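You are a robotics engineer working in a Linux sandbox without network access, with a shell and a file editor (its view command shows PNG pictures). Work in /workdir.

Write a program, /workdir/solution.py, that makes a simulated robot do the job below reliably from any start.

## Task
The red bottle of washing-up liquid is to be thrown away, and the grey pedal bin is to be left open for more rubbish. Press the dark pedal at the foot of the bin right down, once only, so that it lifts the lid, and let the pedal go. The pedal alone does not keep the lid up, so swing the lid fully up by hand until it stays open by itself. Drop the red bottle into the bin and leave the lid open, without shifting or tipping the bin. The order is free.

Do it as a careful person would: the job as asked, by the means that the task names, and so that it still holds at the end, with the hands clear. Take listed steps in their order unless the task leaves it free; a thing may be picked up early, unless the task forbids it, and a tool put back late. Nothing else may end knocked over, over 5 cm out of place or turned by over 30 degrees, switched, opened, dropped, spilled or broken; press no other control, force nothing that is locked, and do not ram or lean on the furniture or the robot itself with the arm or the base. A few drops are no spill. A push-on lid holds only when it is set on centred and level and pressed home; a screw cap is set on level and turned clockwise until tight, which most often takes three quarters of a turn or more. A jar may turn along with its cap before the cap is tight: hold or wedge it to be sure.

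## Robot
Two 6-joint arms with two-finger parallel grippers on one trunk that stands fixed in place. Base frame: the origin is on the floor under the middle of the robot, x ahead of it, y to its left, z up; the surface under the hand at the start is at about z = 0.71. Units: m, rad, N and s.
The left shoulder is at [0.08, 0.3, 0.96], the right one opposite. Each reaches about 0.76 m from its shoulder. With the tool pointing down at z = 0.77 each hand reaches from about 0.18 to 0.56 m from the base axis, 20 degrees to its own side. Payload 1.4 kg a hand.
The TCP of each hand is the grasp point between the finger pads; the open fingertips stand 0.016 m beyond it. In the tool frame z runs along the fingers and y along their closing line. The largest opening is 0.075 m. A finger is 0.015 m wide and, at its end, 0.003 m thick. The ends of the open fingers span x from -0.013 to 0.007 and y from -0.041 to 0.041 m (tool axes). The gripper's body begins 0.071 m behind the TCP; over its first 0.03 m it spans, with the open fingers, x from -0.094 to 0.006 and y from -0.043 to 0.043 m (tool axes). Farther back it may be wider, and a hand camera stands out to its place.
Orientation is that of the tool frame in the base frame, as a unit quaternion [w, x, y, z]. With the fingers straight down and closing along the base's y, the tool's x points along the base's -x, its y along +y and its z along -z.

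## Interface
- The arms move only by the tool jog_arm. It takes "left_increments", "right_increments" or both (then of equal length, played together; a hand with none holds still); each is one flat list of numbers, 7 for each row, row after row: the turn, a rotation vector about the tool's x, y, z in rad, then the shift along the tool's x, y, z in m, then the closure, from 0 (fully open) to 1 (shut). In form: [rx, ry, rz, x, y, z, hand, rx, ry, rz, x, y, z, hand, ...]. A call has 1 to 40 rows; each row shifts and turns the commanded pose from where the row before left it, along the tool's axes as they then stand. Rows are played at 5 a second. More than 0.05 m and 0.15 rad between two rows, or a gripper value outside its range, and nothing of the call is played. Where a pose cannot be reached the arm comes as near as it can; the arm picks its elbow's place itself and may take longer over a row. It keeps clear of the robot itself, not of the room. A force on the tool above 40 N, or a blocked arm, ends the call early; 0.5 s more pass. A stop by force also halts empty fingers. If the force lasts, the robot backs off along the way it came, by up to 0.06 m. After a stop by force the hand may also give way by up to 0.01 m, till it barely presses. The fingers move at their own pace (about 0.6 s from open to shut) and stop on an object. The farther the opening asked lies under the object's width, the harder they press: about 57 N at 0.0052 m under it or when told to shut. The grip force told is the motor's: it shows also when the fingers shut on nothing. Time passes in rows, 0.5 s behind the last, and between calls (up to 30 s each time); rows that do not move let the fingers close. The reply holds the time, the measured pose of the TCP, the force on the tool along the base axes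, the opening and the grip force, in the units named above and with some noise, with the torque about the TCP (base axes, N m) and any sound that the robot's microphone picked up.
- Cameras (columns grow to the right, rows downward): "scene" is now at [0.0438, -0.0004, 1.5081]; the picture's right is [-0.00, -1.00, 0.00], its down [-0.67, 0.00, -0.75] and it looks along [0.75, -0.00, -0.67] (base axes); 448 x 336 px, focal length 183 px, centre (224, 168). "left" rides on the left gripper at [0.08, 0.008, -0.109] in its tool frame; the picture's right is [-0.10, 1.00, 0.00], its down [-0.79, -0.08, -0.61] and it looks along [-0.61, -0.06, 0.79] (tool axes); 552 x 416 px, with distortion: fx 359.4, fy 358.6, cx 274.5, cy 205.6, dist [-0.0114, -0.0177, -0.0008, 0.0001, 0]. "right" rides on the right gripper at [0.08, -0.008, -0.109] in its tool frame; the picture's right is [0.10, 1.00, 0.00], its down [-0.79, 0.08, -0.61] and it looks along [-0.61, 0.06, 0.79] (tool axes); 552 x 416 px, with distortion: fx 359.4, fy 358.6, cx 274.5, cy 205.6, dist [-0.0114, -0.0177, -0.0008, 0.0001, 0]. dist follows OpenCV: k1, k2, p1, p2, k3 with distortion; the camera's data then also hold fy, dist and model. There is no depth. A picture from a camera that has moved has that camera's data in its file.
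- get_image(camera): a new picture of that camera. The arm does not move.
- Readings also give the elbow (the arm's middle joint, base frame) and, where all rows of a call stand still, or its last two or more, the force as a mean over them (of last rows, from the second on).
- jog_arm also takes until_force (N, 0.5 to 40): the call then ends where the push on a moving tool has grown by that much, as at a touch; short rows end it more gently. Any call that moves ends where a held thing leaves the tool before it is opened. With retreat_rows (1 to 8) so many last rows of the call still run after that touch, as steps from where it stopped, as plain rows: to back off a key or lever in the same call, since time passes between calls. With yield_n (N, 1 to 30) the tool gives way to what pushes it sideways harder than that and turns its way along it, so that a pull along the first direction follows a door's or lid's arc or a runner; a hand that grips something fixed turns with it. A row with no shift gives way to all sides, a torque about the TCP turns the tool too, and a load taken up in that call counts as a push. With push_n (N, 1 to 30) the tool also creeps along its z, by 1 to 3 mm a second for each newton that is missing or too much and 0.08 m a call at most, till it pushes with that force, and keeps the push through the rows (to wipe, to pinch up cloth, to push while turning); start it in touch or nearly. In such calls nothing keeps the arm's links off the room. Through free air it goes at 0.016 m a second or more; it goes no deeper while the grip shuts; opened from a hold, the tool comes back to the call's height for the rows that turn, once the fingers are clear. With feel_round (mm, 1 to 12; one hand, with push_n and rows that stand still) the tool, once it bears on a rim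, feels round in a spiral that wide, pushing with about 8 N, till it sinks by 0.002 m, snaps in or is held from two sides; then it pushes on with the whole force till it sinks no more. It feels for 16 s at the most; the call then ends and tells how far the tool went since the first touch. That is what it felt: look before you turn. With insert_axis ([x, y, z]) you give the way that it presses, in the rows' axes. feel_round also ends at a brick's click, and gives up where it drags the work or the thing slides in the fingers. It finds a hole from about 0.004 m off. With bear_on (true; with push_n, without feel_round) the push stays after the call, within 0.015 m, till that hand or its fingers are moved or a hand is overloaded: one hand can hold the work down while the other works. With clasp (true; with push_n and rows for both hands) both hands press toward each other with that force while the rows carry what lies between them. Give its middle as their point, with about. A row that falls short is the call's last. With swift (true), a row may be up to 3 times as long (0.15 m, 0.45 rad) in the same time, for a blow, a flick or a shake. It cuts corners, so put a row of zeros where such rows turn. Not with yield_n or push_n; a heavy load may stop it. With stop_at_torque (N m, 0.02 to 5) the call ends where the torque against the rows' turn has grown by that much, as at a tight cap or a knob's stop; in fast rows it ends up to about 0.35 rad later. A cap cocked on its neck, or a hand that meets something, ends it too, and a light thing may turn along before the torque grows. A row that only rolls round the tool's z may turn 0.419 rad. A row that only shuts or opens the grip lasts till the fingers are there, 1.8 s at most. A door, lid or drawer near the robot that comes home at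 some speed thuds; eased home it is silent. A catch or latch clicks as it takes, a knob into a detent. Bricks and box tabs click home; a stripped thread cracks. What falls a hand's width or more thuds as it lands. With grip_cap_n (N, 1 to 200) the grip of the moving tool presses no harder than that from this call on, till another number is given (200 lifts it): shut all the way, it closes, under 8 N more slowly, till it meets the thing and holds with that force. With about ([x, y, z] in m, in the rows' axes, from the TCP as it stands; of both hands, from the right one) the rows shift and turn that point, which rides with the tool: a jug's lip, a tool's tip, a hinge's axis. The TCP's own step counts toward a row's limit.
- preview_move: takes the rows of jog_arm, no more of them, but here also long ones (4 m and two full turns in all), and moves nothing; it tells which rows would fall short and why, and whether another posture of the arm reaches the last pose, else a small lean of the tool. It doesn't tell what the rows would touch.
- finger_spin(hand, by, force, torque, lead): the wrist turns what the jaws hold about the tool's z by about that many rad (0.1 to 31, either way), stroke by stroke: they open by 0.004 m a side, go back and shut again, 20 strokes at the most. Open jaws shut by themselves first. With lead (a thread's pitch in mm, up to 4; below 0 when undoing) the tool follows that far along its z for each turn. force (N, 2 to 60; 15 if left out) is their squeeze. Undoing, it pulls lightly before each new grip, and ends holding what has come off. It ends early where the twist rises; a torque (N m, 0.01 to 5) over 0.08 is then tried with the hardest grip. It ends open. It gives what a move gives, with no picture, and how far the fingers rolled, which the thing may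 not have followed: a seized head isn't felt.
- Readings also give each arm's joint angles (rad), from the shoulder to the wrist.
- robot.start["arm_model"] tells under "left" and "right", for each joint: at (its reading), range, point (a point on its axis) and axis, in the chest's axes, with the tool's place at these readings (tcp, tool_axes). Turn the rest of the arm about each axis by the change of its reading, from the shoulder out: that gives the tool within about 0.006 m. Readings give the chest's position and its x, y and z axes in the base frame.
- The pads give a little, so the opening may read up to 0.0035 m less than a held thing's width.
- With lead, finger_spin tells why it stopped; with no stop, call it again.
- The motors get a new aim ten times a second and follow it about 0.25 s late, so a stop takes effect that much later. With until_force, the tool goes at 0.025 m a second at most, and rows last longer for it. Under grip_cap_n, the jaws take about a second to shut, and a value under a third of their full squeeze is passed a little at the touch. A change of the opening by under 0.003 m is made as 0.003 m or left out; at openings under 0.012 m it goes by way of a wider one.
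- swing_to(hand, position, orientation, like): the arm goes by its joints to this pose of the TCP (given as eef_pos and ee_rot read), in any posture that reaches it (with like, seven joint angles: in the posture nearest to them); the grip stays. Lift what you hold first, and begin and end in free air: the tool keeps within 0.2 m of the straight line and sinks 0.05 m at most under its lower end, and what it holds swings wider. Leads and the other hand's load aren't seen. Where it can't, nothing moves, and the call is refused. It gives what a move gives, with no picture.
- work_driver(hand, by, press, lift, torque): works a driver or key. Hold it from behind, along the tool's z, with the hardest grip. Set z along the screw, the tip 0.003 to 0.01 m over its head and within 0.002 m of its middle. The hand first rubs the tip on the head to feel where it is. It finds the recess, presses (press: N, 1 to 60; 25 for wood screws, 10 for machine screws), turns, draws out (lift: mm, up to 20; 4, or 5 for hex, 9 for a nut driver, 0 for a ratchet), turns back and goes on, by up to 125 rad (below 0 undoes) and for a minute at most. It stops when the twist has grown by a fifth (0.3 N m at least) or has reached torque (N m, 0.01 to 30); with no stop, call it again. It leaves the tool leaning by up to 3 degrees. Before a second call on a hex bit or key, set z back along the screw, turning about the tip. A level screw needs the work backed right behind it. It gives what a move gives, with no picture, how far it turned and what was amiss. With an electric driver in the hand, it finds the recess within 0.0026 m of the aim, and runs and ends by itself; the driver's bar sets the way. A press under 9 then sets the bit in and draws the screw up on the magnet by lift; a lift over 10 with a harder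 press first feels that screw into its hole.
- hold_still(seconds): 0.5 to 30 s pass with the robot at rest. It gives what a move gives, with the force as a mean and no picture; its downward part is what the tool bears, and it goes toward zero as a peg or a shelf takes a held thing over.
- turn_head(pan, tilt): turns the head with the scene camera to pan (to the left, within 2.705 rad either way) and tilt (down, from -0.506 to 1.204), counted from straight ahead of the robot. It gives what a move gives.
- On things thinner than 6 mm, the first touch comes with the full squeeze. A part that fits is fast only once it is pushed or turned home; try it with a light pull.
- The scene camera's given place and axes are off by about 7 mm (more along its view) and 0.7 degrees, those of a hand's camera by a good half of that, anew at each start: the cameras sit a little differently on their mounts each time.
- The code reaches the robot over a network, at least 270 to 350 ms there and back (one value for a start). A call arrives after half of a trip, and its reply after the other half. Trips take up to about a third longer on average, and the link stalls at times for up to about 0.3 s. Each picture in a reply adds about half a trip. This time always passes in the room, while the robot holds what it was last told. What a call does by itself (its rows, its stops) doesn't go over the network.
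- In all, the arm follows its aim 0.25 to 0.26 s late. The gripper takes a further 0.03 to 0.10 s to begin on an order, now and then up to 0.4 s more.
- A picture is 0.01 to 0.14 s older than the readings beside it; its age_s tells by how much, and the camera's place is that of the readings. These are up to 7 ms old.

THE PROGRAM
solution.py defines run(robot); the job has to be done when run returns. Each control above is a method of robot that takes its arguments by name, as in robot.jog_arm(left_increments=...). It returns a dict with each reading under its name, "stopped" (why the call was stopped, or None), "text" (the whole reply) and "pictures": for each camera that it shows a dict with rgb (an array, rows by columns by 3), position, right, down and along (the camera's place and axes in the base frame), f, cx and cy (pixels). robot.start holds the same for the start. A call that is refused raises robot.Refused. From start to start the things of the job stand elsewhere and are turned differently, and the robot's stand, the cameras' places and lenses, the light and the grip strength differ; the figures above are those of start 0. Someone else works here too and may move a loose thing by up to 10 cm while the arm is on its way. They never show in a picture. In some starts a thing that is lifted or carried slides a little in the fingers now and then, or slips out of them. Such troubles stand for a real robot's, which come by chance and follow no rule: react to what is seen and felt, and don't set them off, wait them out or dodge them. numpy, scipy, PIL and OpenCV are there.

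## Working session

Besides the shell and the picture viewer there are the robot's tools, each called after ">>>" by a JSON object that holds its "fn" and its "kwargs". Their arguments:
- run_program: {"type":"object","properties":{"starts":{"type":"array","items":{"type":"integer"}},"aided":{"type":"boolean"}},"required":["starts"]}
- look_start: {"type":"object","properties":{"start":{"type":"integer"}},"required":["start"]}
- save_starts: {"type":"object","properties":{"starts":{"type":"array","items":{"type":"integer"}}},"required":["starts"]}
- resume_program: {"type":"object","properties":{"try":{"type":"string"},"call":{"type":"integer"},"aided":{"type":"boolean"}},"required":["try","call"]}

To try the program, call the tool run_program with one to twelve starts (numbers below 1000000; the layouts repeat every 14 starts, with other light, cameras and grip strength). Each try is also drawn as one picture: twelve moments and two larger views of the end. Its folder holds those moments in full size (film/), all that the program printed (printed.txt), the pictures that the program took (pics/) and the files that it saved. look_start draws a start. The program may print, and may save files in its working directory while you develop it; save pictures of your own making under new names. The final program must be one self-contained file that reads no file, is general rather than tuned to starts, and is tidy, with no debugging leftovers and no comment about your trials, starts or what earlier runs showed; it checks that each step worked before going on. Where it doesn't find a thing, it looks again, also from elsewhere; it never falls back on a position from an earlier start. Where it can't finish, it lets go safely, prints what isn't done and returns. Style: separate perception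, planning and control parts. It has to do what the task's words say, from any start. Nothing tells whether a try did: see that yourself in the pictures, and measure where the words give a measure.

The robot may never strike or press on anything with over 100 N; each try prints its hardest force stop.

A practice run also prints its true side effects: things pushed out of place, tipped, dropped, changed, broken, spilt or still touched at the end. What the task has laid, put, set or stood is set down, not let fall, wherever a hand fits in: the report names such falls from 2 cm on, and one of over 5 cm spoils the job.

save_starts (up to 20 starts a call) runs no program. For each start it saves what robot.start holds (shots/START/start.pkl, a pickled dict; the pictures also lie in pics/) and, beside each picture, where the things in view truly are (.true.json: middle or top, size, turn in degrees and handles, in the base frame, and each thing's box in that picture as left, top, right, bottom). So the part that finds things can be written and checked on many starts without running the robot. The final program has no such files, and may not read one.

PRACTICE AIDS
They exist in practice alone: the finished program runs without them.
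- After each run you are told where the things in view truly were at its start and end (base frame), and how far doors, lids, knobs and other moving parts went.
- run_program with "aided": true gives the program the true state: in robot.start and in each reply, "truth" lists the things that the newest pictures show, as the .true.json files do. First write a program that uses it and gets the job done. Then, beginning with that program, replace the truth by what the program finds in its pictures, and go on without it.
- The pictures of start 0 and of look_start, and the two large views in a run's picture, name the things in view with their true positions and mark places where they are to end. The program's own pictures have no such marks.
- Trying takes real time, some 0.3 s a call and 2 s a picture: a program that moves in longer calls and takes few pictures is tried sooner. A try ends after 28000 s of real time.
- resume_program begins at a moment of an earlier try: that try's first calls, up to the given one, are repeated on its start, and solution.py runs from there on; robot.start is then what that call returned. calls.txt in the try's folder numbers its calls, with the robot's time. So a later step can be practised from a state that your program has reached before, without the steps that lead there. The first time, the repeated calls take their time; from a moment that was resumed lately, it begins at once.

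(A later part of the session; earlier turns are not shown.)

>>> {"fn": "run_program", "kwargs": {"starts": [28,29,30,31,32,33,34,35,36,37,38,39], "aided": true}}

```text
start 28: the program ran to its end; ended at 176 s after 89 calls; force stops 0; side effects: none; picture: runs/010_start28/film.png
truly, at the start (base frame, m): pedal middle [0.4, -0.1, 0.749], turned to -0.0 degrees (shut 0.0, open 6.0); pedal bin lid middle [0.549, -0.1, 1.073], turned to -0.0 degrees (shut 0.0, open 94.0); washing-up liquid middle [0.522, 0.168, 0.822], turned 20.0 degrees; pedal bin middle [0.55, -0.1, 0.882], turned -90.0 degrees; black tin lid middle [0.558, -0.385, 0.727], turned -90.0 degrees; black polish tin middle [0.558, -0.385, 0.719], turned -90.0 degrees; nail brush middle [0.56, -0.495, 0.727], turned -102.0 degrees; right desk drawer middle [0.411, -0.49, 0.615], slid to 0.0 (shut 0.0, open 0.26); sticker middle [0.712, -0.23, 0.71], turned -80.0 degrees; sponge middle [0.558, -0.615, 0.726]; left desk drawer middle [0.411, 0.01, 0.615], slid to 0.0 (shut 0.0, open 0.26); right trainer middle [0.762, 0.139, 0.758], turned -29.0 degrees; yellow toothbrush middle [0.757, -0.114, 0.718], turned 20.0 degrees
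truly, at the end (base frame, m): pedal middle [0.4, -0.1, 0.749], turned to -0.0 degrees (shut 0.0, open 6.0); pedal bin lid middle [0.698, -0.1, 1.184], turned to 94.0 degrees (shut 0.0, open 94.0); pedal bin middle [0.55, -0.1, 0.882], turned -90.0 degrees; black tin lid middle [0.558, -0.385, 0.727], turned -90.0 degrees; black polish tin middle [0.558, -0.385, 0.719], turned -90.0 degrees; nail brush middle [0.56, -0.495, 0.727], turned -102.0 degrees; right desk drawer middle [0.411, -0.49, 0.615], slid to 0.0 (shut 0.0, open 0.26)
truly, parts that move: pedal turns from 0 (shut) to 6 (open) degrees: -0 at the start, -0 to 6.5 on the way, -0 at the end; pedal bin lid turns from 0 (shut) to 94 (open) degrees: -0 at the start, -0 to 94 on the way, 94 at the end; right desk drawer slides from 0 (shut) to 260 (open) mm: 0 at the start, 0 to 0 on the way, 0 at the end; left desk drawer slides from 0 (shut) to 260 (open) mm: 0 at the start, 0 to 0 on the way, 0 at the end
The bottle is in the bin and the lid stands open.

start 29: the program ran to its end; ended at 177 s after 91 calls; force stops 0; side effects: none; picture: runs/010_start29/film.png
truly, at the start (base frame, m): pedal middle [0.4, -0.1, 0.749], turned to -0.0 degrees (shut 0.0, open 6.0); pedal bin lid middle [0.549, -0.1, 1.073], turned to -0.0 degrees (shut 0.0, open 94.0); washing-up liquid middle [0.461, 0.228, 0.822], turned -97.0 degrees; pedal bin middle [0.55, -0.1, 0.882], turned -90.0 degrees; black tin lid middle [0.558, -0.385, 0.727], turned -90.0 degrees; black polish tin middle [0.558, -0.385, 0.719], turned -90.0 degrees; nail brush middle [0.56, -0.495, 0.727], turned -102.0 degrees; right desk drawer middle [0.411, -0.49, 0.615], slid to 0.0 (shut 0.0, open 0.26); sticker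 middle [0.712, -0.23, 0.71], turned -80.0 degrees; sponge middle [0.558, -0.615, 0.726]; left desk drawer middle [0.411, 0.01, 0.615], slid to 0.0 (shut 0.0, open 0.26); right trainer middle [0.762, 0.139, 0.758], turned -29.0 degrees; yellow toothbrush middle [0.757, -0.114, 0.718], turned 20.0 degrees
truly, at the end (base frame, m): pedal middle [0.4, -0.1, 0.749], turned to -0.0 degrees (shut 0.0, open 6.0); pedal bin lid middle [0.698, -0.1, 1.184], turned to 94.0 degrees (shut 0.0, open 94.0); pedal bin middle [0.55, -0.1, 0.882], turned -90.0 degrees; black tin lid middle [0.558, -0.385, 0.727], turned -90.0 degrees; black polish tin middle [0.558, -0.385, 0.719], turned -90.0 degrees; nail brush middle [0.56, -0.495, 0.727], turned -102.0 degrees; right desk drawer middle [0.411, -0.49, 0.615], slid to 0.0 (shut 0.0, open 0.26)
truly, parts that move: pedal turns from 0 (shut) to 6 (open) degrees: -0 at the start, -0 to 6.5 on the way, -0 at the end; pedal bin lid turns from 0 (shut) to 94 (open) degrees: -0 at the start, -0 to 94 on the way, 94 at the end; right desk drawer slides from 0 (shut) to 260 (open) mm: 0 at the start, 0 to 0 on the way, 0 at the end; left desk drawer slides from 0 (shut) to 260 (open) mm: 0 at the start, 0 to 0 on the way, 0 at the end
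The bottle is in the bin and the lid stands open.

start 30: the program ran to its end; ended at 176 s after 88 calls; force stops 0; side effects: none; picture: runs/010_start30/film.png
truly, at the start (base frame, m): pedal middle [0.35, -0.15, 0.749], turned to -0.0 degrees (shut 0.0, open 6.0); pedal bin lid middle [0.499, -0.15, 1.073], turned to -0.0 degrees (shut 0.0, open 94.0); washing-up liquid middle [0.436, 0.067, 0.822], turned 112.0 degrees; pedal bin middle [0.5, -0.15, 0.882], turned -90.0 degrees; nail brush middle [0.51, -0.545, 0.727], turned -102.0 degrees; right desk drawer middle [0.361, -0.54, 0.615], slid to 0.0 (shut 0.0, open 0.26); left desk drawer middle [0.361, -0.04, 0.615], slid to 0.0 (shut 0.0, open 0.26); sticker middle [0.662, -0.28, 0.71], turned -80.0 degrees; right trainer middle [0.712, 0.089, 0.758], turned -29.0 degrees; sponge middle [0.508, -0.665, 0.726]
truly, at the end (base frame, m): pedal middle [0.35, -0.15, 0.749], turned to -0.0 degrees (shut 0.0, open 6.0); pedal bin lid middle [0.648, -0.15, 1.184], turned to 94.0 degrees (shut 0.0, open 94.0); pedal bin middle [0.5, -0.15, 0.882], turned -90.0 degrees; black tin lid middle [0.508, -0.435, 0.727], turned -90.0 degrees; black polish tin middle [0.508, -0.435, 0.719], turned -90.0 degrees; nail brush middle [0.51, -0.545, 0.727], turned -102.0 degrees; right desk drawer middle [0.361, -0.54, 0.615], slid to 0.0 (shut 0.0, open 0.26)
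truly, parts that move: pedal turns from 0 (shut) to 6 (open) degrees: -0 at the start, -0 to 6.5 on the way, -0 at the end; pedal bin lid turns from 0 (shut) to 94 (open) degrees: -0 at the start, -0 to 94 on the way, 94 at the end; right desk drawer slides from 0 (shut) to 260 (open) mm: 0 at the start, 0 to 0 on the way, 0 at the end; left desk drawer slides from 0 (shut) to 260 (open) mm: 0 at the start, 0 to 0 on the way, 0 at the end
The bottle is in the bin and the lid stands open.

start 31: the program ran to its end; ended at 181 s after 91 calls; force stops 0; side effects: none; picture: runs/010_start31/film.png
truly, at the start (base frame, m): pedal middle [0.495, 0.0, 0.749], turned to -0.0 degrees (shut 0.0, open 6.0); pedal bin lid middle [0.6, -0.105, 1.073], turned to -0.0 degrees (shut 0.0, open 94.0); washing-up liquid middle [0.754, 0.206, 0.822], turned -151.0 degrees; pedal bin middle [0.601, -0.106, 0.882], turned -135.0 degrees; black tin lid middle [0.405, -0.313, 0.727], turned -135.0 degrees; black polish tin middle [0.405, -0.313, 0.719], turned -135.0 degrees; nail brush middle [0.329, -0.392, 0.727], turned -147.0 degrees; sponge middle [0.243, -0.476, 0.726]; sticker middle [0.624, -0.313, 0.71], turned -125.0 degrees; right desk drawer middle [0.227, -0.284, 0.615], slid to 0.0 (shut 0.0, open 0.26); yellow toothbrush middle [0.737, -0.262, 0.718], turned -25.0 degrees; left desk drawer middle [0.581, 0.07, 0.615], slid to 0.0 (shut 0.0, open 0.26)
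truly, at the end (base frame, m): pedal middle [0.495, 0.0, 0.749], turned to -0.0 degrees (shut 0.0, open 6.0); pedal bin lid middle [0.705, -0.211, 1.184], turned to 94.0 degrees (shut 0.0, open 94.0); pedal bin middle [0.601, -0.106, 0.882], turned -135.0 degrees; nail brush middle [0.329, -0.392, 0.727], turned -147.0 degrees; black tin lid middle [0.405, -0.313, 0.727], turned -135.0 degrees; black polish tin middle [0.405, -0.313, 0.719], turned -135.0 degrees; sponge middle [0.243, -0.476, 0.726]; bar of soap middle [0.151, -0.575, 0.734], turned -135.0 degrees; right desk drawer middle [0.227, -0.284, 0.615], slid to 0.0 (shut 0.0, open 0.26); soap dish middle [0.151, -0.575, 0.722], turned -135.0 degrees; sticker middle [0.624, -0.313, 0.71], turned -125.0 degrees
truly, parts that move: pedal turns from 0 (shut) to 6 (open) degrees: -0 at the start, -0 to 6.5 on the way, -0 at the end; pedal bin lid turns from 0 (shut) to 94 (open) degrees: -0 at the start, -0 to 94 on the way, 94 at the end; right desk drawer slides from 0 (shut) to 260 (open) mm: 0 at the start, 0 to 0 on the way, 0 at the end; left desk drawer slides from 0 (shut) to 260 (open) mm: 0 at the start, 0 to 0 on the way, 0 at the end
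The bottle is in the bin and the lid stands open.

start 32: the program ran to its end; ended at 172 s after 88 calls; force stops 0; side effects: none; picture: runs/010_start32/film.png
truly, at the start (base frame, m): pedal middle [0.4, -0.1, 0.749], turned to -0.0 degrees (shut 0.0, open 6.0); pedal bin lid middle [0.549, -0.1, 1.073], turned to -0.0 degrees (shut 0.0, open 94.0); washing-up liquid middle [0.466, 0.152, 0.822], turned -112.0 degrees; pedal bin middle [0.55, -0.1, 0.882], turned -90.0 degrees; black tin lid middle [0.558, -0.385, 0.727], turned -90.0 degrees; black polish tin middle [0.558, -0.385, 0.719], turned -90.0 degrees; nail brush middle [0.56, -0.495, 0.727], turned -102.0 degrees; right desk drawer middle [0.411, -0.49, 0.615], slid to 0.0 (shut 0.0, open 0.26); sticker middle [0.712, -0.23, 0.71], turned -80.0 degrees; sponge middle [0.558, -0.615, 0.726]; left desk drawer middle [0.411, 0.01, 0.615], slid to 0.0 (shut 0.0, open 0.26); right trainer middle [0.762, 0.139, 0.758], turned -29.0 degrees; yellow toothbrush middle [0.757, -0.114, 0.718], turned 20.0 degrees
truly, at the end (base frame, m): pedal middle [0.4, -0.1, 0.749], turned to -0.0 degrees (shut 0.0, open 6.0); pedal bin lid middle [0.698, -0.1, 1.184], turned to 94.0 degrees (shut 0.0, open 94.0); pedal bin middle [0.55, -0.1, 0.882], turned -90.0 degrees; black tin lid middle [0.558, -0.385, 0.727], turned -90.0 degrees; black polish tin middle [0.558, -0.385, 0.719], turned -90.0 degrees; nail brush middle [0.56, -0.495, 0.727], turned -102.0 degrees; right desk drawer middle [0.411, -0.49, 0.615], slid to 0.0 (shut 0.0, open 0.26)
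truly, parts that move: pedal turns from 0 (shut) to 6 (open) degrees: -0 at the start, -0 to 6.5 on the way, -0 at the end; pedal bin lid turns from 0 (shut) to 94 (open) degrees: -0 at the start, -0 to 94 on the way, 94 at the end; right desk drawer slides from 0 (shut) to 260 (open) mm: 0 at the start, 0 to 0 on the way, 0 at the end; left desk drawer slides from 0 (shut) to 260 (open) mm: 0 at the start, 0 to 0 on the way, 0 at the end
The bottle is in the bin and the lid stands open.

start 33: the program ran to its end; ended at 180 s after 92 calls; force stops 0; side effects: none; picture: runs/010_start33/film.png
truly, at the start (base frame, m): pedal middle [0.4, -0.1, 0.749], turned to -0.0 degrees (shut 0.0, open 6.0); pedal bin lid middle [0.549, -0.1, 1.073], turned to -0.0 degrees (shut 0.0, open 94.0); washing-up liquid middle [0.516, 0.098, 0.822], turned 163.0 degrees; pedal bin middle [0.55, -0.1, 0.882], turned -90.0 degrees; black tin lid middle [0.558, -0.385, 0.727], turned -90.0 degrees; black polish tin middle [0.558, -0.385, 0.719], turned -90.0 degrees; nail brush middle [0.56, -0.495, 0.727], turned -102.0 degrees; right desk drawer middle [0.411, -0.49, 0.615], slid to 0.0 (shut 0.0, open 0.26); sticker middle [0.712, -0.23, 0.71], turned -80.0 degrees; sponge middle [0.558, -0.615, 0.726]; left desk drawer middle [0.411, 0.01, 0.615], slid to 0.0 (shut 0.0, open 0.26); right trainer middle [0.762, 0.139, 0.758], turned -29.0 degrees; yellow toothbrush middle [0.757, -0.114, 0.718], turned 20.0 degrees
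truly, at the end (base frame, m): pedal middle [0.401, -0.1, 0.749], turned to -0.0 degrees (shut 0.0, open 6.0); pedal bin lid middle [0.699, -0.1, 1.184], turned to 94.0 degrees (shut 0.0, open 94.0); washing-up liquid middle [0.597, -0.108, 0.846], turned 156.0 degrees; pedal bin middle [0.551, -0.1, 0.882], turned -90.0 degrees; black tin lid middle [0.558, -0.385, 0.727], turned -90.0 degrees; black polish tin middle [0.558, -0.385, 0.719], turned -90.0 degrees; nail brush middle [0.56, -0.495, 0.727], turned -102.0 degrees; right desk drawer middle [0.411, -0.49, 0.615], slid to 0.0 (shut 0.0, open 0.26)
truly, parts that move: pedal turns from 0 (shut) to 6 (open) degrees: -0 at the start, -0 to 6.5 on the way, -0 at the end; pedal bin lid turns from 0 (shut) to 94 (open) degrees: -0 at the start, -0 to 94 on the way, 94 at the end; right desk drawer slides from 0 (shut) to 260 (open) mm: 0 at the start, 0 to 0 on the way, 0 at the end; left desk drawer slides from 0 (shut) to 260 (open) mm: 0 at the start, 0 to 0 on the way, 0 at the end
Not done: leave the lid fully open, drop the bottle into the bin. The reason: no hand has room to take the bottle.

start 34: the program ran to its end; ended at 225 s after 111 calls; force stops 0; side effects: none; picture: runs/010_start34/film.png
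truly, at the start (base frame, m): pedal middle [0.495, -0.071, 0.749], turned to -0.0 degrees (shut 0.0, open 6.0); pedal bin lid middle [0.6, -0.176, 1.073], turned to -0.0 degrees (shut 0.0, open 94.0); washing-up liquid middle [0.7, 0.02, 0.822], turned 104.0 degrees; pedal bin middle [0.601, -0.177, 0.882], turned -135.0 degrees; black tin lid middle [0.405, -0.384, 0.727], turned -135.0 degrees; black polish tin middle [0.405, -0.384, 0.719], turned -135.0 degrees; nail brush middle [0.329, -0.463, 0.727], turned -147.0 degrees; right desk drawer middle [0.227, -0.355, 0.615], slid to 0.0 (shut 0.0, open 0.26); sponge middle [0.243, -0.547, 0.726]; sticker middle [0.624, -0.383, 0.71], turned -125.0 degrees; bar of soap middle [0.151, -0.646, 0.734], turned -135.0 degrees; soap dish middle [0.151, -0.646, 0.722], turned -135.0 degrees; left desk drawer middle [0.581, -0.001, 0.615], slid to 0.0 (shut 0.0, open 0.26)
truly, at the end (base frame, m): pedal middle [0.495, -0.071, 0.749], turned to -0.0 degrees (shut 0.0, open 6.0); pedal bin lid middle [0.706, -0.281, 1.184], turned to 94.0 degrees (shut 0.0, open 94.0); washing-up liquid middle [0.652, -0.147, 0.843], turned 100.0 degrees; pedal bin middle [0.601, -0.177, 0.882], turned -135.0 degrees; nail brush middle [0.329, -0.463, 0.727], turned -147.0 degrees; black tin lid middle [0.405, -0.384, 0.727], turned -135.0 degrees; black polish tin middle [0.405, -0.384, 0.719], turned -135.0 degrees; sponge middle [0.243, -0.547, 0.726]; right desk drawer middle [0.227, -0.355, 0.615], slid to 0.0 (shut 0.0, open 0.26); bar of soap middle [0.151, -0.646, 0.734], turned -135.0 degrees; soap dish middle [0.151, -0.646, 0.722], turned -135.0 degrees; sticker middle [0.624, -0.383, 0.71], turned -125.0 degrees
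truly, parts that move: pedal turns from 0 (shut) to 6 (open) degrees: -0 at the start, -0 to 6.5 on the way, -0 at the end; pedal bin lid turns from 0 (shut) to 94 (open) degrees: -0 at the start, -0 to 94 on the way, 94 at the end; right desk drawer slides from 0 (shut) to 260 (open) mm: 0 at the start, 0 to 0 on the way, 0 at the end; left desk drawer slides from 0 (shut) to 260 (open) mm: 0 at the start, 0 to 0 on the way, 0 at the end
Beginning anew at the bottle: the left arm was stopped: stopped in row 6 (left hand): the held thing left the tool; the commanded pose is now the measured one.
The bottle is in the bin and the lid stands open.

start 35: the program ran to its end; ended at 176 s after 90 calls; force stops 0; side effects: none; picture: runs/010_start35/film.png
truly, at the start (base frame, m): pedal middle [0.4, -0.1, 0.749], turned to -0.0 degrees (shut 0.0, open 6.0); pedal bin lid middle [0.549, -0.1, 1.073], turned to -0.0 degrees (shut 0.0, open 94.0); washing-up liquid middle [0.513, 0.164, 0.822], turned -24.0 degrees; pedal bin middle [0.55, -0.1, 0.882], turned -90.0 degrees; black tin lid middle [0.558, -0.385, 0.727], turned -90.0 degrees; black polish tin middle [0.558, -0.385, 0.719], turned -90.0 degrees; nail brush middle [0.56, -0.495, 0.727], turned -102.0 degrees; right desk drawer middle [0.411, -0.49, 0.615], slid to 0.0 (shut 0.0, open 0.26); sticker middle [0.712, -0.23, 0.71], turned -80.0 degrees; sponge middle [0.558, -0.615, 0.726]; left desk drawer middle [0.411, 0.01, 0.615], slid to 0.0 (shut 0.0, open 0.26); right trainer middle [0.762, 0.139, 0.758], turned -29.0 degrees; yellow toothbrush middle [0.757, -0.114, 0.718], turned 20.0 degrees
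truly, at the end (base frame, m): pedal middle [0.4, -0.1, 0.749], turned to -0.0 degrees (shut 0.0, open 6.0); pedal bin lid middle [0.698, -0.1, 1.184], turned to 94.0 degrees (shut 0.0, open 94.0); washing-up liquid middle [0.594, -0.148, 0.85], turned -46.0 degrees; pedal bin middle [0.55, -0.1, 0.882], turned -90.0 degrees; black tin lid middle [0.558, -0.385, 0.727], turned -90.0 degrees; black polish tin middle [0.558, -0.385, 0.719], turned -90.0 degrees; nail brush middle [0.56, -0.495, 0.727], turned -102.0 degrees; right desk drawer middle [0.411, -0.49, 0.615], slid to 0.0 (shut 0.0, open 0.26)
truly, parts that move: pedal turns from 0 (shut) to 6 (open) degrees: -0 at the start, -0 to 6.5 on the way, -0 at the end; pedal bin lid turns from 0 (shut) to 94 (open) degrees: -0 at the start, -0 to 94 on the way, 94 at the end; right desk drawer slides from 0 (shut) to 260 (open) mm: 0 at the start, 0 to 0 on the way, 0 at the end; left desk drawer slides from 0 (shut) to 260 (open) mm: 0 at the start, 0 to 0 on the way, 0 at the end
The bottle is in the bin and the lid stands open.

start 36: the program ran to its end; ended at 171 s after 86 calls; force stops 0; side effects: none; picture: runs/010_start36/film.png
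truly, at the start (base frame, m): pedal middle [0.4, -0.1, 0.749], turned to -0.0 degrees (shut 0.0, open 6.0); pedal bin lid middle [0.549, -0.1, 1.073], turned to -0.0 degrees (shut 0.0, open 94.0); washing-up liquid middle [0.526, 0.187, 0.822], turned 154.0 degrees; pedal bin middle [0.55, -0.1, 0.882], turned -90.0 degrees; black tin lid middle [0.558, -0.385, 0.727], turned -90.0 degrees; black polish tin middle [0.558, -0.385, 0.719], turned -90.0 degrees; nail brush middle [0.56, -0.495, 0.727], turned -102.0 degrees; right desk drawer middle [0.411, -0.49, 0.615], slid to 0.0 (shut 0.0, open 0.26); sticker middle [0.712, -0.23, 0.71], turned -80.0 degrees; sponge middle [0.558, -0.615, 0.726]; left desk drawer middle [0.411, 0.01, 0.615], slid to 0.0 (shut 0.0, open 0.26); right trainer middle [0.762, 0.139, 0.758], turned -29.0 degrees
truly, at the end (base frame, m): pedal middle [0.4, -0.1, 0.749], turned to -0.0 degrees (shut 0.0, open 6.0); pedal bin lid middle [0.698, -0.1, 1.184], turned to 94.0 degrees (shut 0.0, open 94.0); pedal bin middle [0.55, -0.1, 0.882], turned -90.0 degrees; black tin lid middle [0.558, -0.385, 0.727], turned -90.0 degrees; black polish tin middle [0.558, -0.385, 0.719], turned -90.0 degrees; nail brush middle [0.56, -0.495, 0.727], turned -102.0 degrees; right desk drawer middle [0.411, -0.49, 0.615], slid to 0.0 (shut 0.0, open 0.26)
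truly, parts that move: pedal turns from 0 (shut) to 6 (open) degrees: -0 at the start, -0 to 6.5 on the way, -0 at the end; pedal bin lid turns from 0 (shut) to 94 (open) degrees: -0 at the start, -0 to 94 on the way, 94 at the end; right desk drawer slides from 0 (shut) to 260 (open) mm: 0 at the start, 0 to 0 on the way, 0 at the end; left desk drawer slides from 0 (shut) to 260 (open) mm: 0 at the start, 0 to 0 on the way, 0 at the end
The bottle is in the bin and the lid stands open.

start 37: the program ran to its end; ended at 206 s after 105 calls; force stops 0; side effects: none; picture: runs/010_start37/film.png
truly, at the start (base frame, m): pedal middle [0.4, -0.1, 0.749], turned to -0.0 degrees (shut 0.0, open 6.0); pedal bin lid middle [0.549, -0.1, 1.073], turned to -0.0 degrees (shut 0.0, open 94.0); washing-up liquid middle [0.436, 0.21, 0.822], turned 50.0 degrees; pedal bin middle [0.55, -0.1, 0.882], turned -90.0 degrees; black tin lid middle [0.558, -0.385, 0.727], turned -90.0 degrees; black polish tin middle [0.558, -0.385, 0.719], turned -90.0 degrees; nail brush middle [0.56, -0.495, 0.727], turned -102.0 degrees; right desk drawer middle [0.411, -0.49, 0.615], slid to 0.0 (shut 0.0, open 0.26); sticker middle [0.712, -0.23, 0.71], turned -80.0 degrees; sponge middle [0.558, -0.615, 0.726]; left desk drawer middle [0.411, 0.01, 0.615], slid to 0.0 (shut 0.0, open 0.26); right trainer middle [0.762, 0.139, 0.758], turned -29.0 degrees; yellow toothbrush middle [0.757, -0.114, 0.718], turned 20.0 degrees
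truly, at the end (base frame, m): pedal middle [0.4, -0.1, 0.749], turned to -0.0 degrees (shut 0.0, open 6.0); pedal bin lid middle [0.698, -0.1, 1.184], turned to 94.0 degrees (shut 0.0, open 94.0); pedal bin middle [0.55, -0.1, 0.882], turned -90.0 degrees; black tin lid middle [0.558, -0.385, 0.727], turned -90.0 degrees; black polish tin middle [0.558, -0.385, 0.719], turned -90.0 degrees; nail brush middle [0.56, -0.495, 0.727], turned -102.0 degrees; right desk drawer middle [0.411, -0.49, 0.615], slid to 0.0 (shut 0.0, open 0.26)
truly, parts that move: pedal turns from 0 (shut) to 6 (open) degrees: -0 at the start, -0 to 6.5 on the way, -0 at the end; pedal bin lid turns from 0 (shut) to 94 (open) degrees: -0 at the start, -0 to 94 on the way, 94 at the end; right desk drawer slides from 0 (shut) to 260 (open) mm: 0 at the start, 0 to 0 on the way, 0 at the end; left desk drawer slides from 0 (shut) to 260 (open) mm: 0 at the start, 0 to 0 on the way, 0 at the end
Beginning anew at the bottle: the left arm was stopped: stopped in row 4 (left hand): the held thing left the tool; the commanded pose is now the measured one.
The bottle is in the bin and the lid stands open.

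start 38: the program ran to its end; ended at 252 s after 129 calls; force stops 0; side effects: none; picture: runs/010_start38/film.png
truly, at the start (base frame, m): pedal middle [0.4, -0.1, 0.749], turned to -0.0 degrees (shut 0.0, open 6.0); pedal bin lid middle [0.549, -0.1, 1.073], turned to -0.0 degrees (shut 0.0, open 94.0); washing-up liquid middle [0.466, 0.211, 0.822], turned 59.0 degrees; pedal bin middle [0.55, -0.1, 0.882], turned -90.0 degrees; black tin lid middle [0.558, -0.385, 0.727], turned -90.0 degrees; black polish tin middle [0.558, -0.385, 0.719], turned -90.0 degrees; nail brush middle [0.56, -0.495, 0.727], turned -102.0 degrees; right desk drawer middle [0.411, -0.49, 0.615], slid to 0.0 (shut 0.0, open 0.26); sticker middle [0.712, -0.23, 0.71], turned -80.0 degrees; sponge middle [0.558, -0.615, 0.726]; left desk drawer middle [0.411, 0.01, 0.615], slid to 0.0 (shut 0.0, open 0.26); right trainer middle [0.762, 0.139, 0.758], turned -29.0 degrees; yellow toothbrush middle [0.757, -0.114, 0.718], turned 20.0 degrees
truly, at the end (base frame, m): pedal middle [0.4, -0.1, 0.749], turned to -0.0 degrees (shut 0.0, open 6.0); pedal bin lid middle [0.698, -0.1, 1.184], turned to 94.0 degrees (shut 0.0, open 94.0); washing-up liquid middle [0.561, -0.151, 0.84], turned 33.0 degrees; pedal bin middle [0.55, -0.1, 0.882], turned -90.0 degrees; black tin lid middle [0.558, -0.385, 0.727], turned -90.0 degrees; black polish tin middle [0.558, -0.385, 0.719], turned -90.0 degrees; nail brush middle [0.56, -0.495, 0.727], turned -102.0 degrees; right desk drawer middle [0.411, -0.49, 0.615], slid to 0.0 (shut 0.0, open 0.26)
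truly, parts that move: pedal turns from 0 (shut) to 6 (open) degrees: -0 at the start, -0 to 6.5 on the way, -0 at the end; pedal bin lid turns from 0 (shut) to 94 (open) degrees: -0 at the start, -0 to 94 on the way, 94 at the end; right desk drawer slides from 0 (shut) to 260 (open) mm: 0 at the start, 0 to 0 on the way, 0 at the end; left desk drawer slides from 0 (shut) to 260 (open) mm: 0 at the start, 0 to 0 on the way, 0 at the end
Beginning anew at the bottle: the left arm was stopped: stopped in row 4 (left hand): the held thing left the tool; the commanded pose is now the measured one.
Beginning anew at the bottle: the left arm was stopped: stopped in row 4 (left hand): the held thing left the tool; the commanded pose is now the measured one.
The bottle is in the bin and the lid stands open.

start 39: the program ran to its end; ended at 186 s after 90 calls; force stops 0; side effects: none; picture: runs/010_start39/film.png
truly, at the start (base frame, m): pedal middle [0.392, -0.071, 0.749], turned to -0.0 degrees (shut 0.0, open 6.0); pedal bin lid middle [0.539, -0.095, 1.073], turned to -0.0 degrees (shut 0.0, open 94.0); washing-up liquid middle [0.512, 0.191, 0.822], turned -26.0 degrees; pedal bin middle [0.54, -0.095, 0.882], turned -99.0 degrees; black tin lid middle [0.608, -0.335, 0.727], turned -90.0 degrees; black polish tin middle [0.608, -0.335, 0.719], turned -90.0 degrees; nail brush middle [0.61, -0.445, 0.727], turned -102.0 degrees; right desk drawer middle [0.461, -0.44, 0.615], slid to 0.0 (shut 0.0, open 0.26); left desk drawer middle [0.461, 0.06, 0.615], slid to 0.0 (shut 0.0, open 0.26); sponge middle [0.608, -0.565, 0.726]; sticker middle [0.762, -0.18, 0.71], turned -80.0 degrees; right trainer middle [0.812, 0.189, 0.758],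 turned -29.0 degrees
truly, at the end (base frame, m): pedal middle [0.392, -0.071, 0.749], turned to -0.0 degrees (shut 0.0, open 6.0); pedal bin lid middle [0.686, -0.119, 1.184], turned to 94.0 degrees (shut 0.0, open 94.0); washing-up liquid middle [0.581, -0.129, 0.848], turned -53.0 degrees; pedal bin middle [0.54, -0.095, 0.882], turned -99.0 degrees; black tin lid middle [0.608, -0.335, 0.727], turned -90.0 degrees; right desk drawer middle [0.461, -0.44, 0.615], slid to 0.0 (shut 0.0, open 0.26); black polish tin middle [0.608, -0.335, 0.719], turned -90.0 degrees; nail brush middle [0.61, -0.445, 0.727], turned -102.0 degrees
truly, parts that move: pedal turns from 0 (shut) to 6 (open) degrees: -0 at the start, -0 to 6.5 on the way, -0 at the end; pedal bin lid turns from 0 (shut) to 94 (open) degrees: -0 at the start, -0 to 94 on the way, 94 at the end; right desk drawer slides from 0 (shut) to 260 (open) mm: 0 at the start, 0 to 0 on the way, 0 at the end; left desk drawer slides from 0 (shut) to 260 (open) mm: 0 at the start, 0 to 0 on the way, 0 at the end
The bottle is in the bin and the lid stands open.
```

```bash
cd /workdir; for s in 34 37 38; do echo == $s; grep -E 'take_bottle|carry|let_go|back_off|bottle \[' runs/010_start$s/detail.txt | grep -v 'w 75  |.*, 0) $' | sed -E 's/ off [-0-9,]+//; s/<throw_away//; s/\| [-0-9.]+ [0-9.]+ \([^)]*\)/|/; s/stopped in row/ROW/; s/\(left hand.*one\././' | cut -c1-130 | tail -n +4; done; echo == 33; tail -12 runs/010_start33/detail.txt | cut -c1-180
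```

```text
== 34
    49 bottle [ 0.701  0.025  0.912 30.267  0.504] 37 [0.6  0.81 0.72 0.74] [ 0.  -0.  -9.2 -0.5  0.4  0. ]
60 take_bottle l 122.7 712,16,903 miss -1,0,0 L0.0 F -2,1,2 w 29  | ('700,20,823', 0) 
61 take_bottle l 125.7 715,14,908 miss -4,2,-6 L-5.5 F 4,-2,-4 w 29  | ('702,19,824', 0) 
62 take_bottle l 127.4 714,14,910 miss -3,2,17 L-5.5 F 1,-1,-8 w 29  | ('699,20,827', 1) 
63 take_bottle l 129.6 727,6,1024 miss -16,10,-72 L-6.7 F -2,0,-1 w 0 ROW 6 (left hand): the held thing left the tool; the command
64 take_bottle l 131.5 727,6,1024 miss -16,10,-72 L-6.7 F -2,1,0 w 0  | ('704,17,823', 0) 
    68 bottle [ 0.704  0.023  0.912 32.752  0.214] 36 [0.62 0.82 0.67 0.74] [ 0.  -0.  -9.2 -0.5  0.4  0. ]
    70 bottle [ 0.702  0.024  0.912 17.747 -0.112] 37 [0.62 0.83 0.74 0.67] [ 0.  -0.  -9.1 -0.5  0.4  0. ]
81 take_bottle l 168.7 716,13,902 miss -1,1,-1 L0.0 F -6,3,0 w 29  | ('703,17,823', 0) 
82 take_bottle l 171.7 717,11,906 miss -2,2,-4 L-5.5 F -3,2,-4 w 29  | ('704,17,823', 0) 
83 take_bottle l 173.4 717,10,918 miss -1,4,9 L-5.5 F 0,0,-6 w 29  | ('702,18,832', 1) 
84 take_bottle l 175.2 718,8,946 miss -3,6,6 L-6.2 F -1,0,-6 w 29  | ('707,19,858', 1) 
85 take_bottle l 177.1 719,6,986 miss -3,7,-9 L-6.6 F -3,1,-7 w 29  | ('712,24,896', 1) 
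86 travel<carry_into_bin l 182.8 667,40,1302 miss -6,0,10 L-5.9 F 2,0,-7 w 29  | ('681,31,1220', 20) 
87 carry_into_bin l 184.0 661,41,1313 miss 0,-1,-1 L-5.9 F 14,-5,2 w 29  | ('677,32,1231', 21) 
88 carry_into_bin l 188.3 554,-127,1333 miss 9,-9,-21 L-5.9 F -6,6,-10 w 29  | ('564,-146,1251', 21) 
89 carry_into_bin l 190.0 561,-137,1314 miss 1,1,-2 L-5.9 F -9,7,-11 w 29  | ('568,-153,1230', 19) 
90 carry_into_bin l 192.4 583,-161,1247 miss 6,2,-15 L-5.9 F -3,2,-6 w 29  | ('582,-163,1157', 9) 
91 carry_into_bin l 193.9 592,-161,1222 miss -3,2,10 L-5.9 F -4,3,-7 w 29  | ('584,-161,1132', 6) 
92 carry_into_bin l 195.2 593,-158,1223 miss -4,-1,9 L-5.9 F 13,-11,0 w 29  | ('584,-160,1133', 6) 
93 carry_into_bin l 196.5 591,-158,1223 miss -2,-1,9 L-5.9 F 8,-6,-2 w 29  | ('583,-159,1134', 6) 
94 carry_into_bin l 197.9 586,-158,1240 miss 3,-1,-8 L-5.9 F -8,7,-10 w 29  | ('582,-157,1150', 7) 
95 let_go l 199.3 567,-143,1317 miss 21,-16,-85 L-5.9 F -6,5,-4 w 75  | ('652,-147,843', 27) thud
96 let_go l 201.2 567,-143,1318 miss 22,-16,-86 L-5.9 F -3,3,-2 w 75  | ('652,-147,843', 27) 
    97 bottle [  0.806  -0.23    0.734 211.711  84.305] 15 [0.04 0.32 0.47 0.56] [ 0.  -0.  -9.2 -0.5  0.4  0. ]
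    99 bottle [  0.806  -0.232   0.734 210.521  84.833] 13 [0.04 0.33 0.44 0.52] [ 0.  -0.  -9.1 -0.5  0.4  0. ]
    101 bottle [ 0.853 -0.137  0.733 77.371 89.292] 12 [0.05 0.16 0.54 0.38] [ 0.  -0.  -9.1 -0.5  0.4 -0. ]
    103 bottle [  0.828  -0.185   0.735 209.759  93.989] 13 [0.07 0.44 0.57 0.34] [ 0.  -0.  -9.2 -0.5  0.4  0. ]
    105 bottle [ 0.869 -0.145  0.733 85.6   87.2  ] 11 [0.06 0.35 0.49 0.36] [ 0.  -0.  -9.1 -0.5  0.4  0. ]
    107 bottle [  0.802  -0.192   0.735 214.406  90.407] 13 [0.15 0.25 0.58 0.35] [ 0.  -0.  -9.2 -0.5  0.4 -0. ]
== 37
59 take_bottle l 119.6 445,214,900 miss -2,0,2 L0.0 F 0,-1,0 w 28  | ('435,205,823', 2) 
60 take_bottle l 121.9 447,213,902 miss -4,0,-1 L-5.5 F 0,0,-3 w 28  | ('436,205,825', 2) 
61 take_bottle l 123.6 467,209,969 miss -23,5,-42 L-5.5 F 0,1,0 w 0 ROW 4 (left hand): the held thing left the tool; the commanded
62 take_bottle l 125.4 467,209,968 miss -23,5,-41 L-5.5 F 0,0,0 w 0  | ('442,212,823', 0) 
    66 bottle [  0.444   0.215   0.912 139.113   0.209] 29 [0.55 0.85 0.69 0.7 ] [-0.   0.   8.8 -0.1  0.2  0. ]
    68 bottle [  0.444   0.215   0.912 -38.959  -0.034] 31 [0.54 0.86 0.72 0.71] [-0.   0.   8.8 -0.1  0.2  0. ]
79 take_bottle l 158.9 452,217,903 miss -2,-1,-1 L0.0 F -1,-1,0 w 28  | ('442,208,823', 2) 
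80 take_bottle l 161.2 454,216,906 miss -3,0,-4 L-5.5 F 0,0,-5 w 28  | ('443,207,824', 2) 
81 take_bottle l 162.9 455,216,929 miss -5,0,-2 L-5.5 F 1,-1,-8 w 28  | ('443,207,848', 2) 
82 take_bottle l 164.6 454,215,952 miss -3,1,0 L-5.2 F 1,0,-9 w 28  | ('439,208,871', 2) 
83 take_bottle l 166.2 454,216,977 miss -4,1,0 L-5.2 F 3,-1,-8 w 28  | ('437,208,897', 2) 
84 travel<carry_into_bin l 171.9 447,204,1306 miss -2,1,6 L-5.2 F 0,0,-10 w 28  | ('439,194,1216', 14) 
85 carry_into_bin l 173.2 444,205,1312 miss 0,0,0 L-5.2 F 1,-2,-9 w 28  | ('437,195,1222', 15) 
86 carry_into_bin l 179.1 525,-70,1326 miss 5,-7,-14 L-5.2 F -4,5,-9 w 28  | ('502,-80,1239', 11) 
87 carry_into_bin l 180.5 530,-77,1313 miss 0,1,-1 L-5.2 F -8,7,-15 w 28  | ('505,-85,1227', 9) 
88 carry_into_bin l 183.6 547,-92,1194 miss -2,2,-2 L-5.2 F -6,6,-10 w 28  | ('509,-91,1112', 3) 
89 let_go l 184.9 547,-93,1237 miss -1,3,-45 L-5.2 F 2,-3,0 w 75  | ('485,-56,848', 14) thud
90 let_go l 186.8 547,-92,1237 miss -2,3,-45 L-5.2 F 1,0,-1 w 75  | ('502,-86,847', 4) 
== 38
62 take_bottle l 123.7 474,222,903 miss -1,-1,-1 L0.0 F -2,0,0 w 30  | ('466,210,823', 0) 
63 take_bottle l 126.2 475,222,905 miss -2,-1,-3 L-5.5 F -3,1,-6 w 30  | ('466,210,823', 0) 
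64 take_bottle l 128.5 492,220,968 miss -20,2,-41 L-5.5 F 0,-1,0 w 0 ROW 4 (left hand): the held thing left the tool; the commande
65 take_bottle l 130.3 492,220,968 miss -20,2,-41 L-5.5 F 0,-1,0 w 0  | ('462,219,823', 0) 
66 let_go l 131.8 493,219,970 miss -1,0,-2 L0.0 F 1,0,1 w 74  | ('462,219,823', 0) 
67 let_go l 133.6 493,219,970 miss -1,0,-2 L0.0 F 0,0,1 w 74  | ('462,219,823', 0) 
68 back_off l 137.1 416,235,1060 miss 0,0,5 L0.0 F 0,-2,-2 w 74  | ('462,219,823', 0) 
    69 bottle [  0.47    0.224   0.912 145.592   0.487] 43 [0.52 0.86 0.76 0.69] [ 0.   0.   5.3 -0.2  0.3  0. ]
    71 bottle [  0.471   0.225   0.912 148.541   0.275] 42 [0.53 0.85 0.73 0.72] [ 0.   0.   5.4 -0.2  0.3  0. ]
72 take_bottle l 145.6 269,329,978 miss 1,1,2 L0.0 F -2,-2,-2 w 74  | ('462,219,823', 0) 
73 travel<take_bottle l 148.8 378,243,929 miss 0,-1,1 L0.0 F 4,1,1 w 74  | ('462,219,823', 0) 
75 take_bottle l 152.1 410,236,925 miss 4,0,2 L0.0 F -3,1,0 w 74  | ('462,219,823', 0) 
77 take_bottle l 155.4 445,230,913 miss 0,1,1 L0.0 F -4,0,0 w 74  | ('462,219,823', 0) 
79 take_bottle l 158.8 472,228,902 miss 1,0,0 L0.0 F -4,0,1 w 74  | ('462,219,823', 0) 
81 take_bottle l 162.0 476,228,905 miss -2,1,-3 L0.0 F -3,1,0 w 74  | ('462,219,823', 0) 
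82 take_bottle l 163.3 475,228,902 miss -1,0,-1 L0.0 F -2,0,2 w 74  | ('462,219,823', 0) 
83 take_bottle l 164.8 475,229,902 miss -1,0,-1 L0.0 F -2,2,1 w 30  | ('462,218,823', 0) 
84 take_bottle l 167.0 476,229,905 miss -3,0,-3 L-5.5 F -1,0,-6 w 30  | ('463,218,823', 0) 
85 take_bottle l 168.7 495,225,969 miss -21,3,-42 L-5.5 F -2,0,-1 w 0 ROW 4 (left hand): the held thing left the tool; the command
86 take_bottle l 170.6 494,225,968 miss -20,3,-41 L-5.5 F -1,0,0 w 0  | ('459,219,823', 0) 
    90 bottle [  0.468   0.224   0.912 -34.21    0.06 ] 42 [0.58 0.84 0.74 0.65] [ 0.   0.   5.4 -0.2  0.3  0. ]
    92 bottle [  0.468   0.224   0.912 -34.507   0.11 ] 42 [0.6  0.84 0.75 0.65] [ 0.   0.   5.3 -0.2  0.3  0. ]
104 take_bottle l 205.1 470,226,900 miss 1,-1,2 L0.0 F -2,0,0 w 30  | ('458,217,823', 1) 
105 take_bottle l 207.4 472,226,904 miss -2,0,-2 L-5.5 F -1,0,-3 w 30  | ('460,217,825', 1) 
106 take_bottle l 209.1 473,226,924 miss -2,0,2 L-5.5 F 1,0,-9 w 30  | ('458,217,845', 1) 
107 take_bottle l 210.8 473,225,950 miss -3,0,1 L-5.8 F 2,0,-10 w 30  | ('456,218,872', 1) 
108 take_bottle l 212.5 474,225,977 miss -3,0,0 L-5.9 F 2,0,-9 w 30  | ('453,218,898', 1) 
109 travel<carry_into_bin l 218.2 478,215,1312 miss -2,-1,0 L-5.9 F 2,-1,-3 w 30  | ('472,202,1229', 22) 
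110 carry_into_bin l 223.9 532,-70,1327 miss 4,-6,-15 L-5.9 F -5,5,-13 w 30  | ('512,-79,1257', 20) 
111 carry_into_bin l 225.4 534,-76,1316 miss 1,0,-4 L-5.9 F 4,-3,2 w 30  | ('513,-84,1245', 18) 
112 carry_into_bin l 228.5 552,-92,1194 miss 0,3,-2 L-5.9 F 3,-2,-2 w 30  | ('519,-91,1125', 6) 
113 let_go l 230.0 550,-91,1245 miss 1,2,-53 L-5.9 F 3,-1,2 w 75  | ('561,-151,840', 32) thud
114 let_go l 231.9 550,-91,1245 miss 1,2,-53 L-5.9 F 2,-2,1 w 75  | ('561,-151,840', 32) 
    115 bottle [ 0.743 -0.137  0.735 95.078 91.759] 6 [0.22 0.28 0.41 0.16] [ 0.   0.   5.3 -0.2  0.3  0. ]
    117 bottle [  0.726  -0.129   0.736 104.286  91.805] 6 [0.24 0.22 0.41 0.17] [ 0.   0.   5.3 -0.2  0.3  0. ]
    119 bottle [  0.724  -0.262   0.735 261.554  90.709] 7 [0.02 0.16 0.41 0.35] [ 0.   0.   5.3 -0.2  0.3  0. ]
    125 bottle [  0.716  -0.099   0.734 106.724  90.73 ] 12 [0.32 0.11 0.47 0.35] [ 0.   0.   5.4 -0.2  0.3  0. ]
== 33
76 let_go<throw_away l 152.1 548,-101,1247 miss 0,0,-45 off 17,-9,-15 L-5.0 F 1,-2,-1 w 75  | -0.0 94.0 ('551,-100', -90.0, 0) ('597,-108,846', 33) 
    77 bottle [  0.72   -0.223   0.736 254.169  88.923] 14 [0.22 0.15 0.44 0.51] [ 0.   0.  11.1 -0.4 -0.1  0. ]
78 travel<withdraw l 159.5 278,326,976 miss -8,4,4 off 21,10,-12 L0.0 F 3,0,1 w 75  | -0.0 94.0 ('551,-100', -90.0, 0) ('597,-108,846', 33) 
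    79 bottle [ 0.662 -0.131  0.912 14.442 -0.309] 13 [0.52 0.85 0.58 0.06] [-0.   0.  11.2 -0.4 -0.1  0. ]
    81 bottle [  0.744  -0.247   0.735 265.172  90.247] 13 [0.12 0.35 0.51 0.42] [ 0.   0.  11.2 -0.4 -0.1  0. ]
    83 bottle [  0.745  -0.223   0.736 260.035  89.638] 17 [0.21 0.26 0.61 0.47] [-0.   0.  11.1 -0.4 -0.1  0. ]
    85 bottle [ 0.661 -0.13   0.912 40.601 -0.573] 12 [0.54 0.82 0.52 0.06] [-0.   0.  11.2 -0.4 -0.1  0. ]
    87 bottle [  0.67   -0.132   0.912 111.671  -0.092] 16 [0.63 0.67 0.62 0.08] [-0.   0.  11.2 -0.4 -0.1  0. ]
    89 bottle [ 0.658 -0.129  0.912 33.776 -0.216] 13 [0.56 0.73 0.62 0.01] [-0.   0.  11.2 -0.4 -0.1  0. ]
90 travel<withdraw l 177.5 277,325,976 miss -7,5,4 off 21,10,-12 L0.0 F 2,0,1 w 75  | -0.0 94.0 ('551,-100', -90.0, 0) ('597,-108,846', 33) 
    91 bottle [ 0.66  -0.13   0.912 25.167 -0.142] 13 [0.5  0.76 0.6  0.06] [-0.   0.  11.2 -0.4 -0.1  0. ]
92 travel<withdraw r 180.3 271,-331,980 miss -1,1,0 off 0,0,0 L0.0 F -1,0,0 w 0  | -0.0 94.0 ('551,-100', -90.0, 0) ('597,-108,846', 33) 
```

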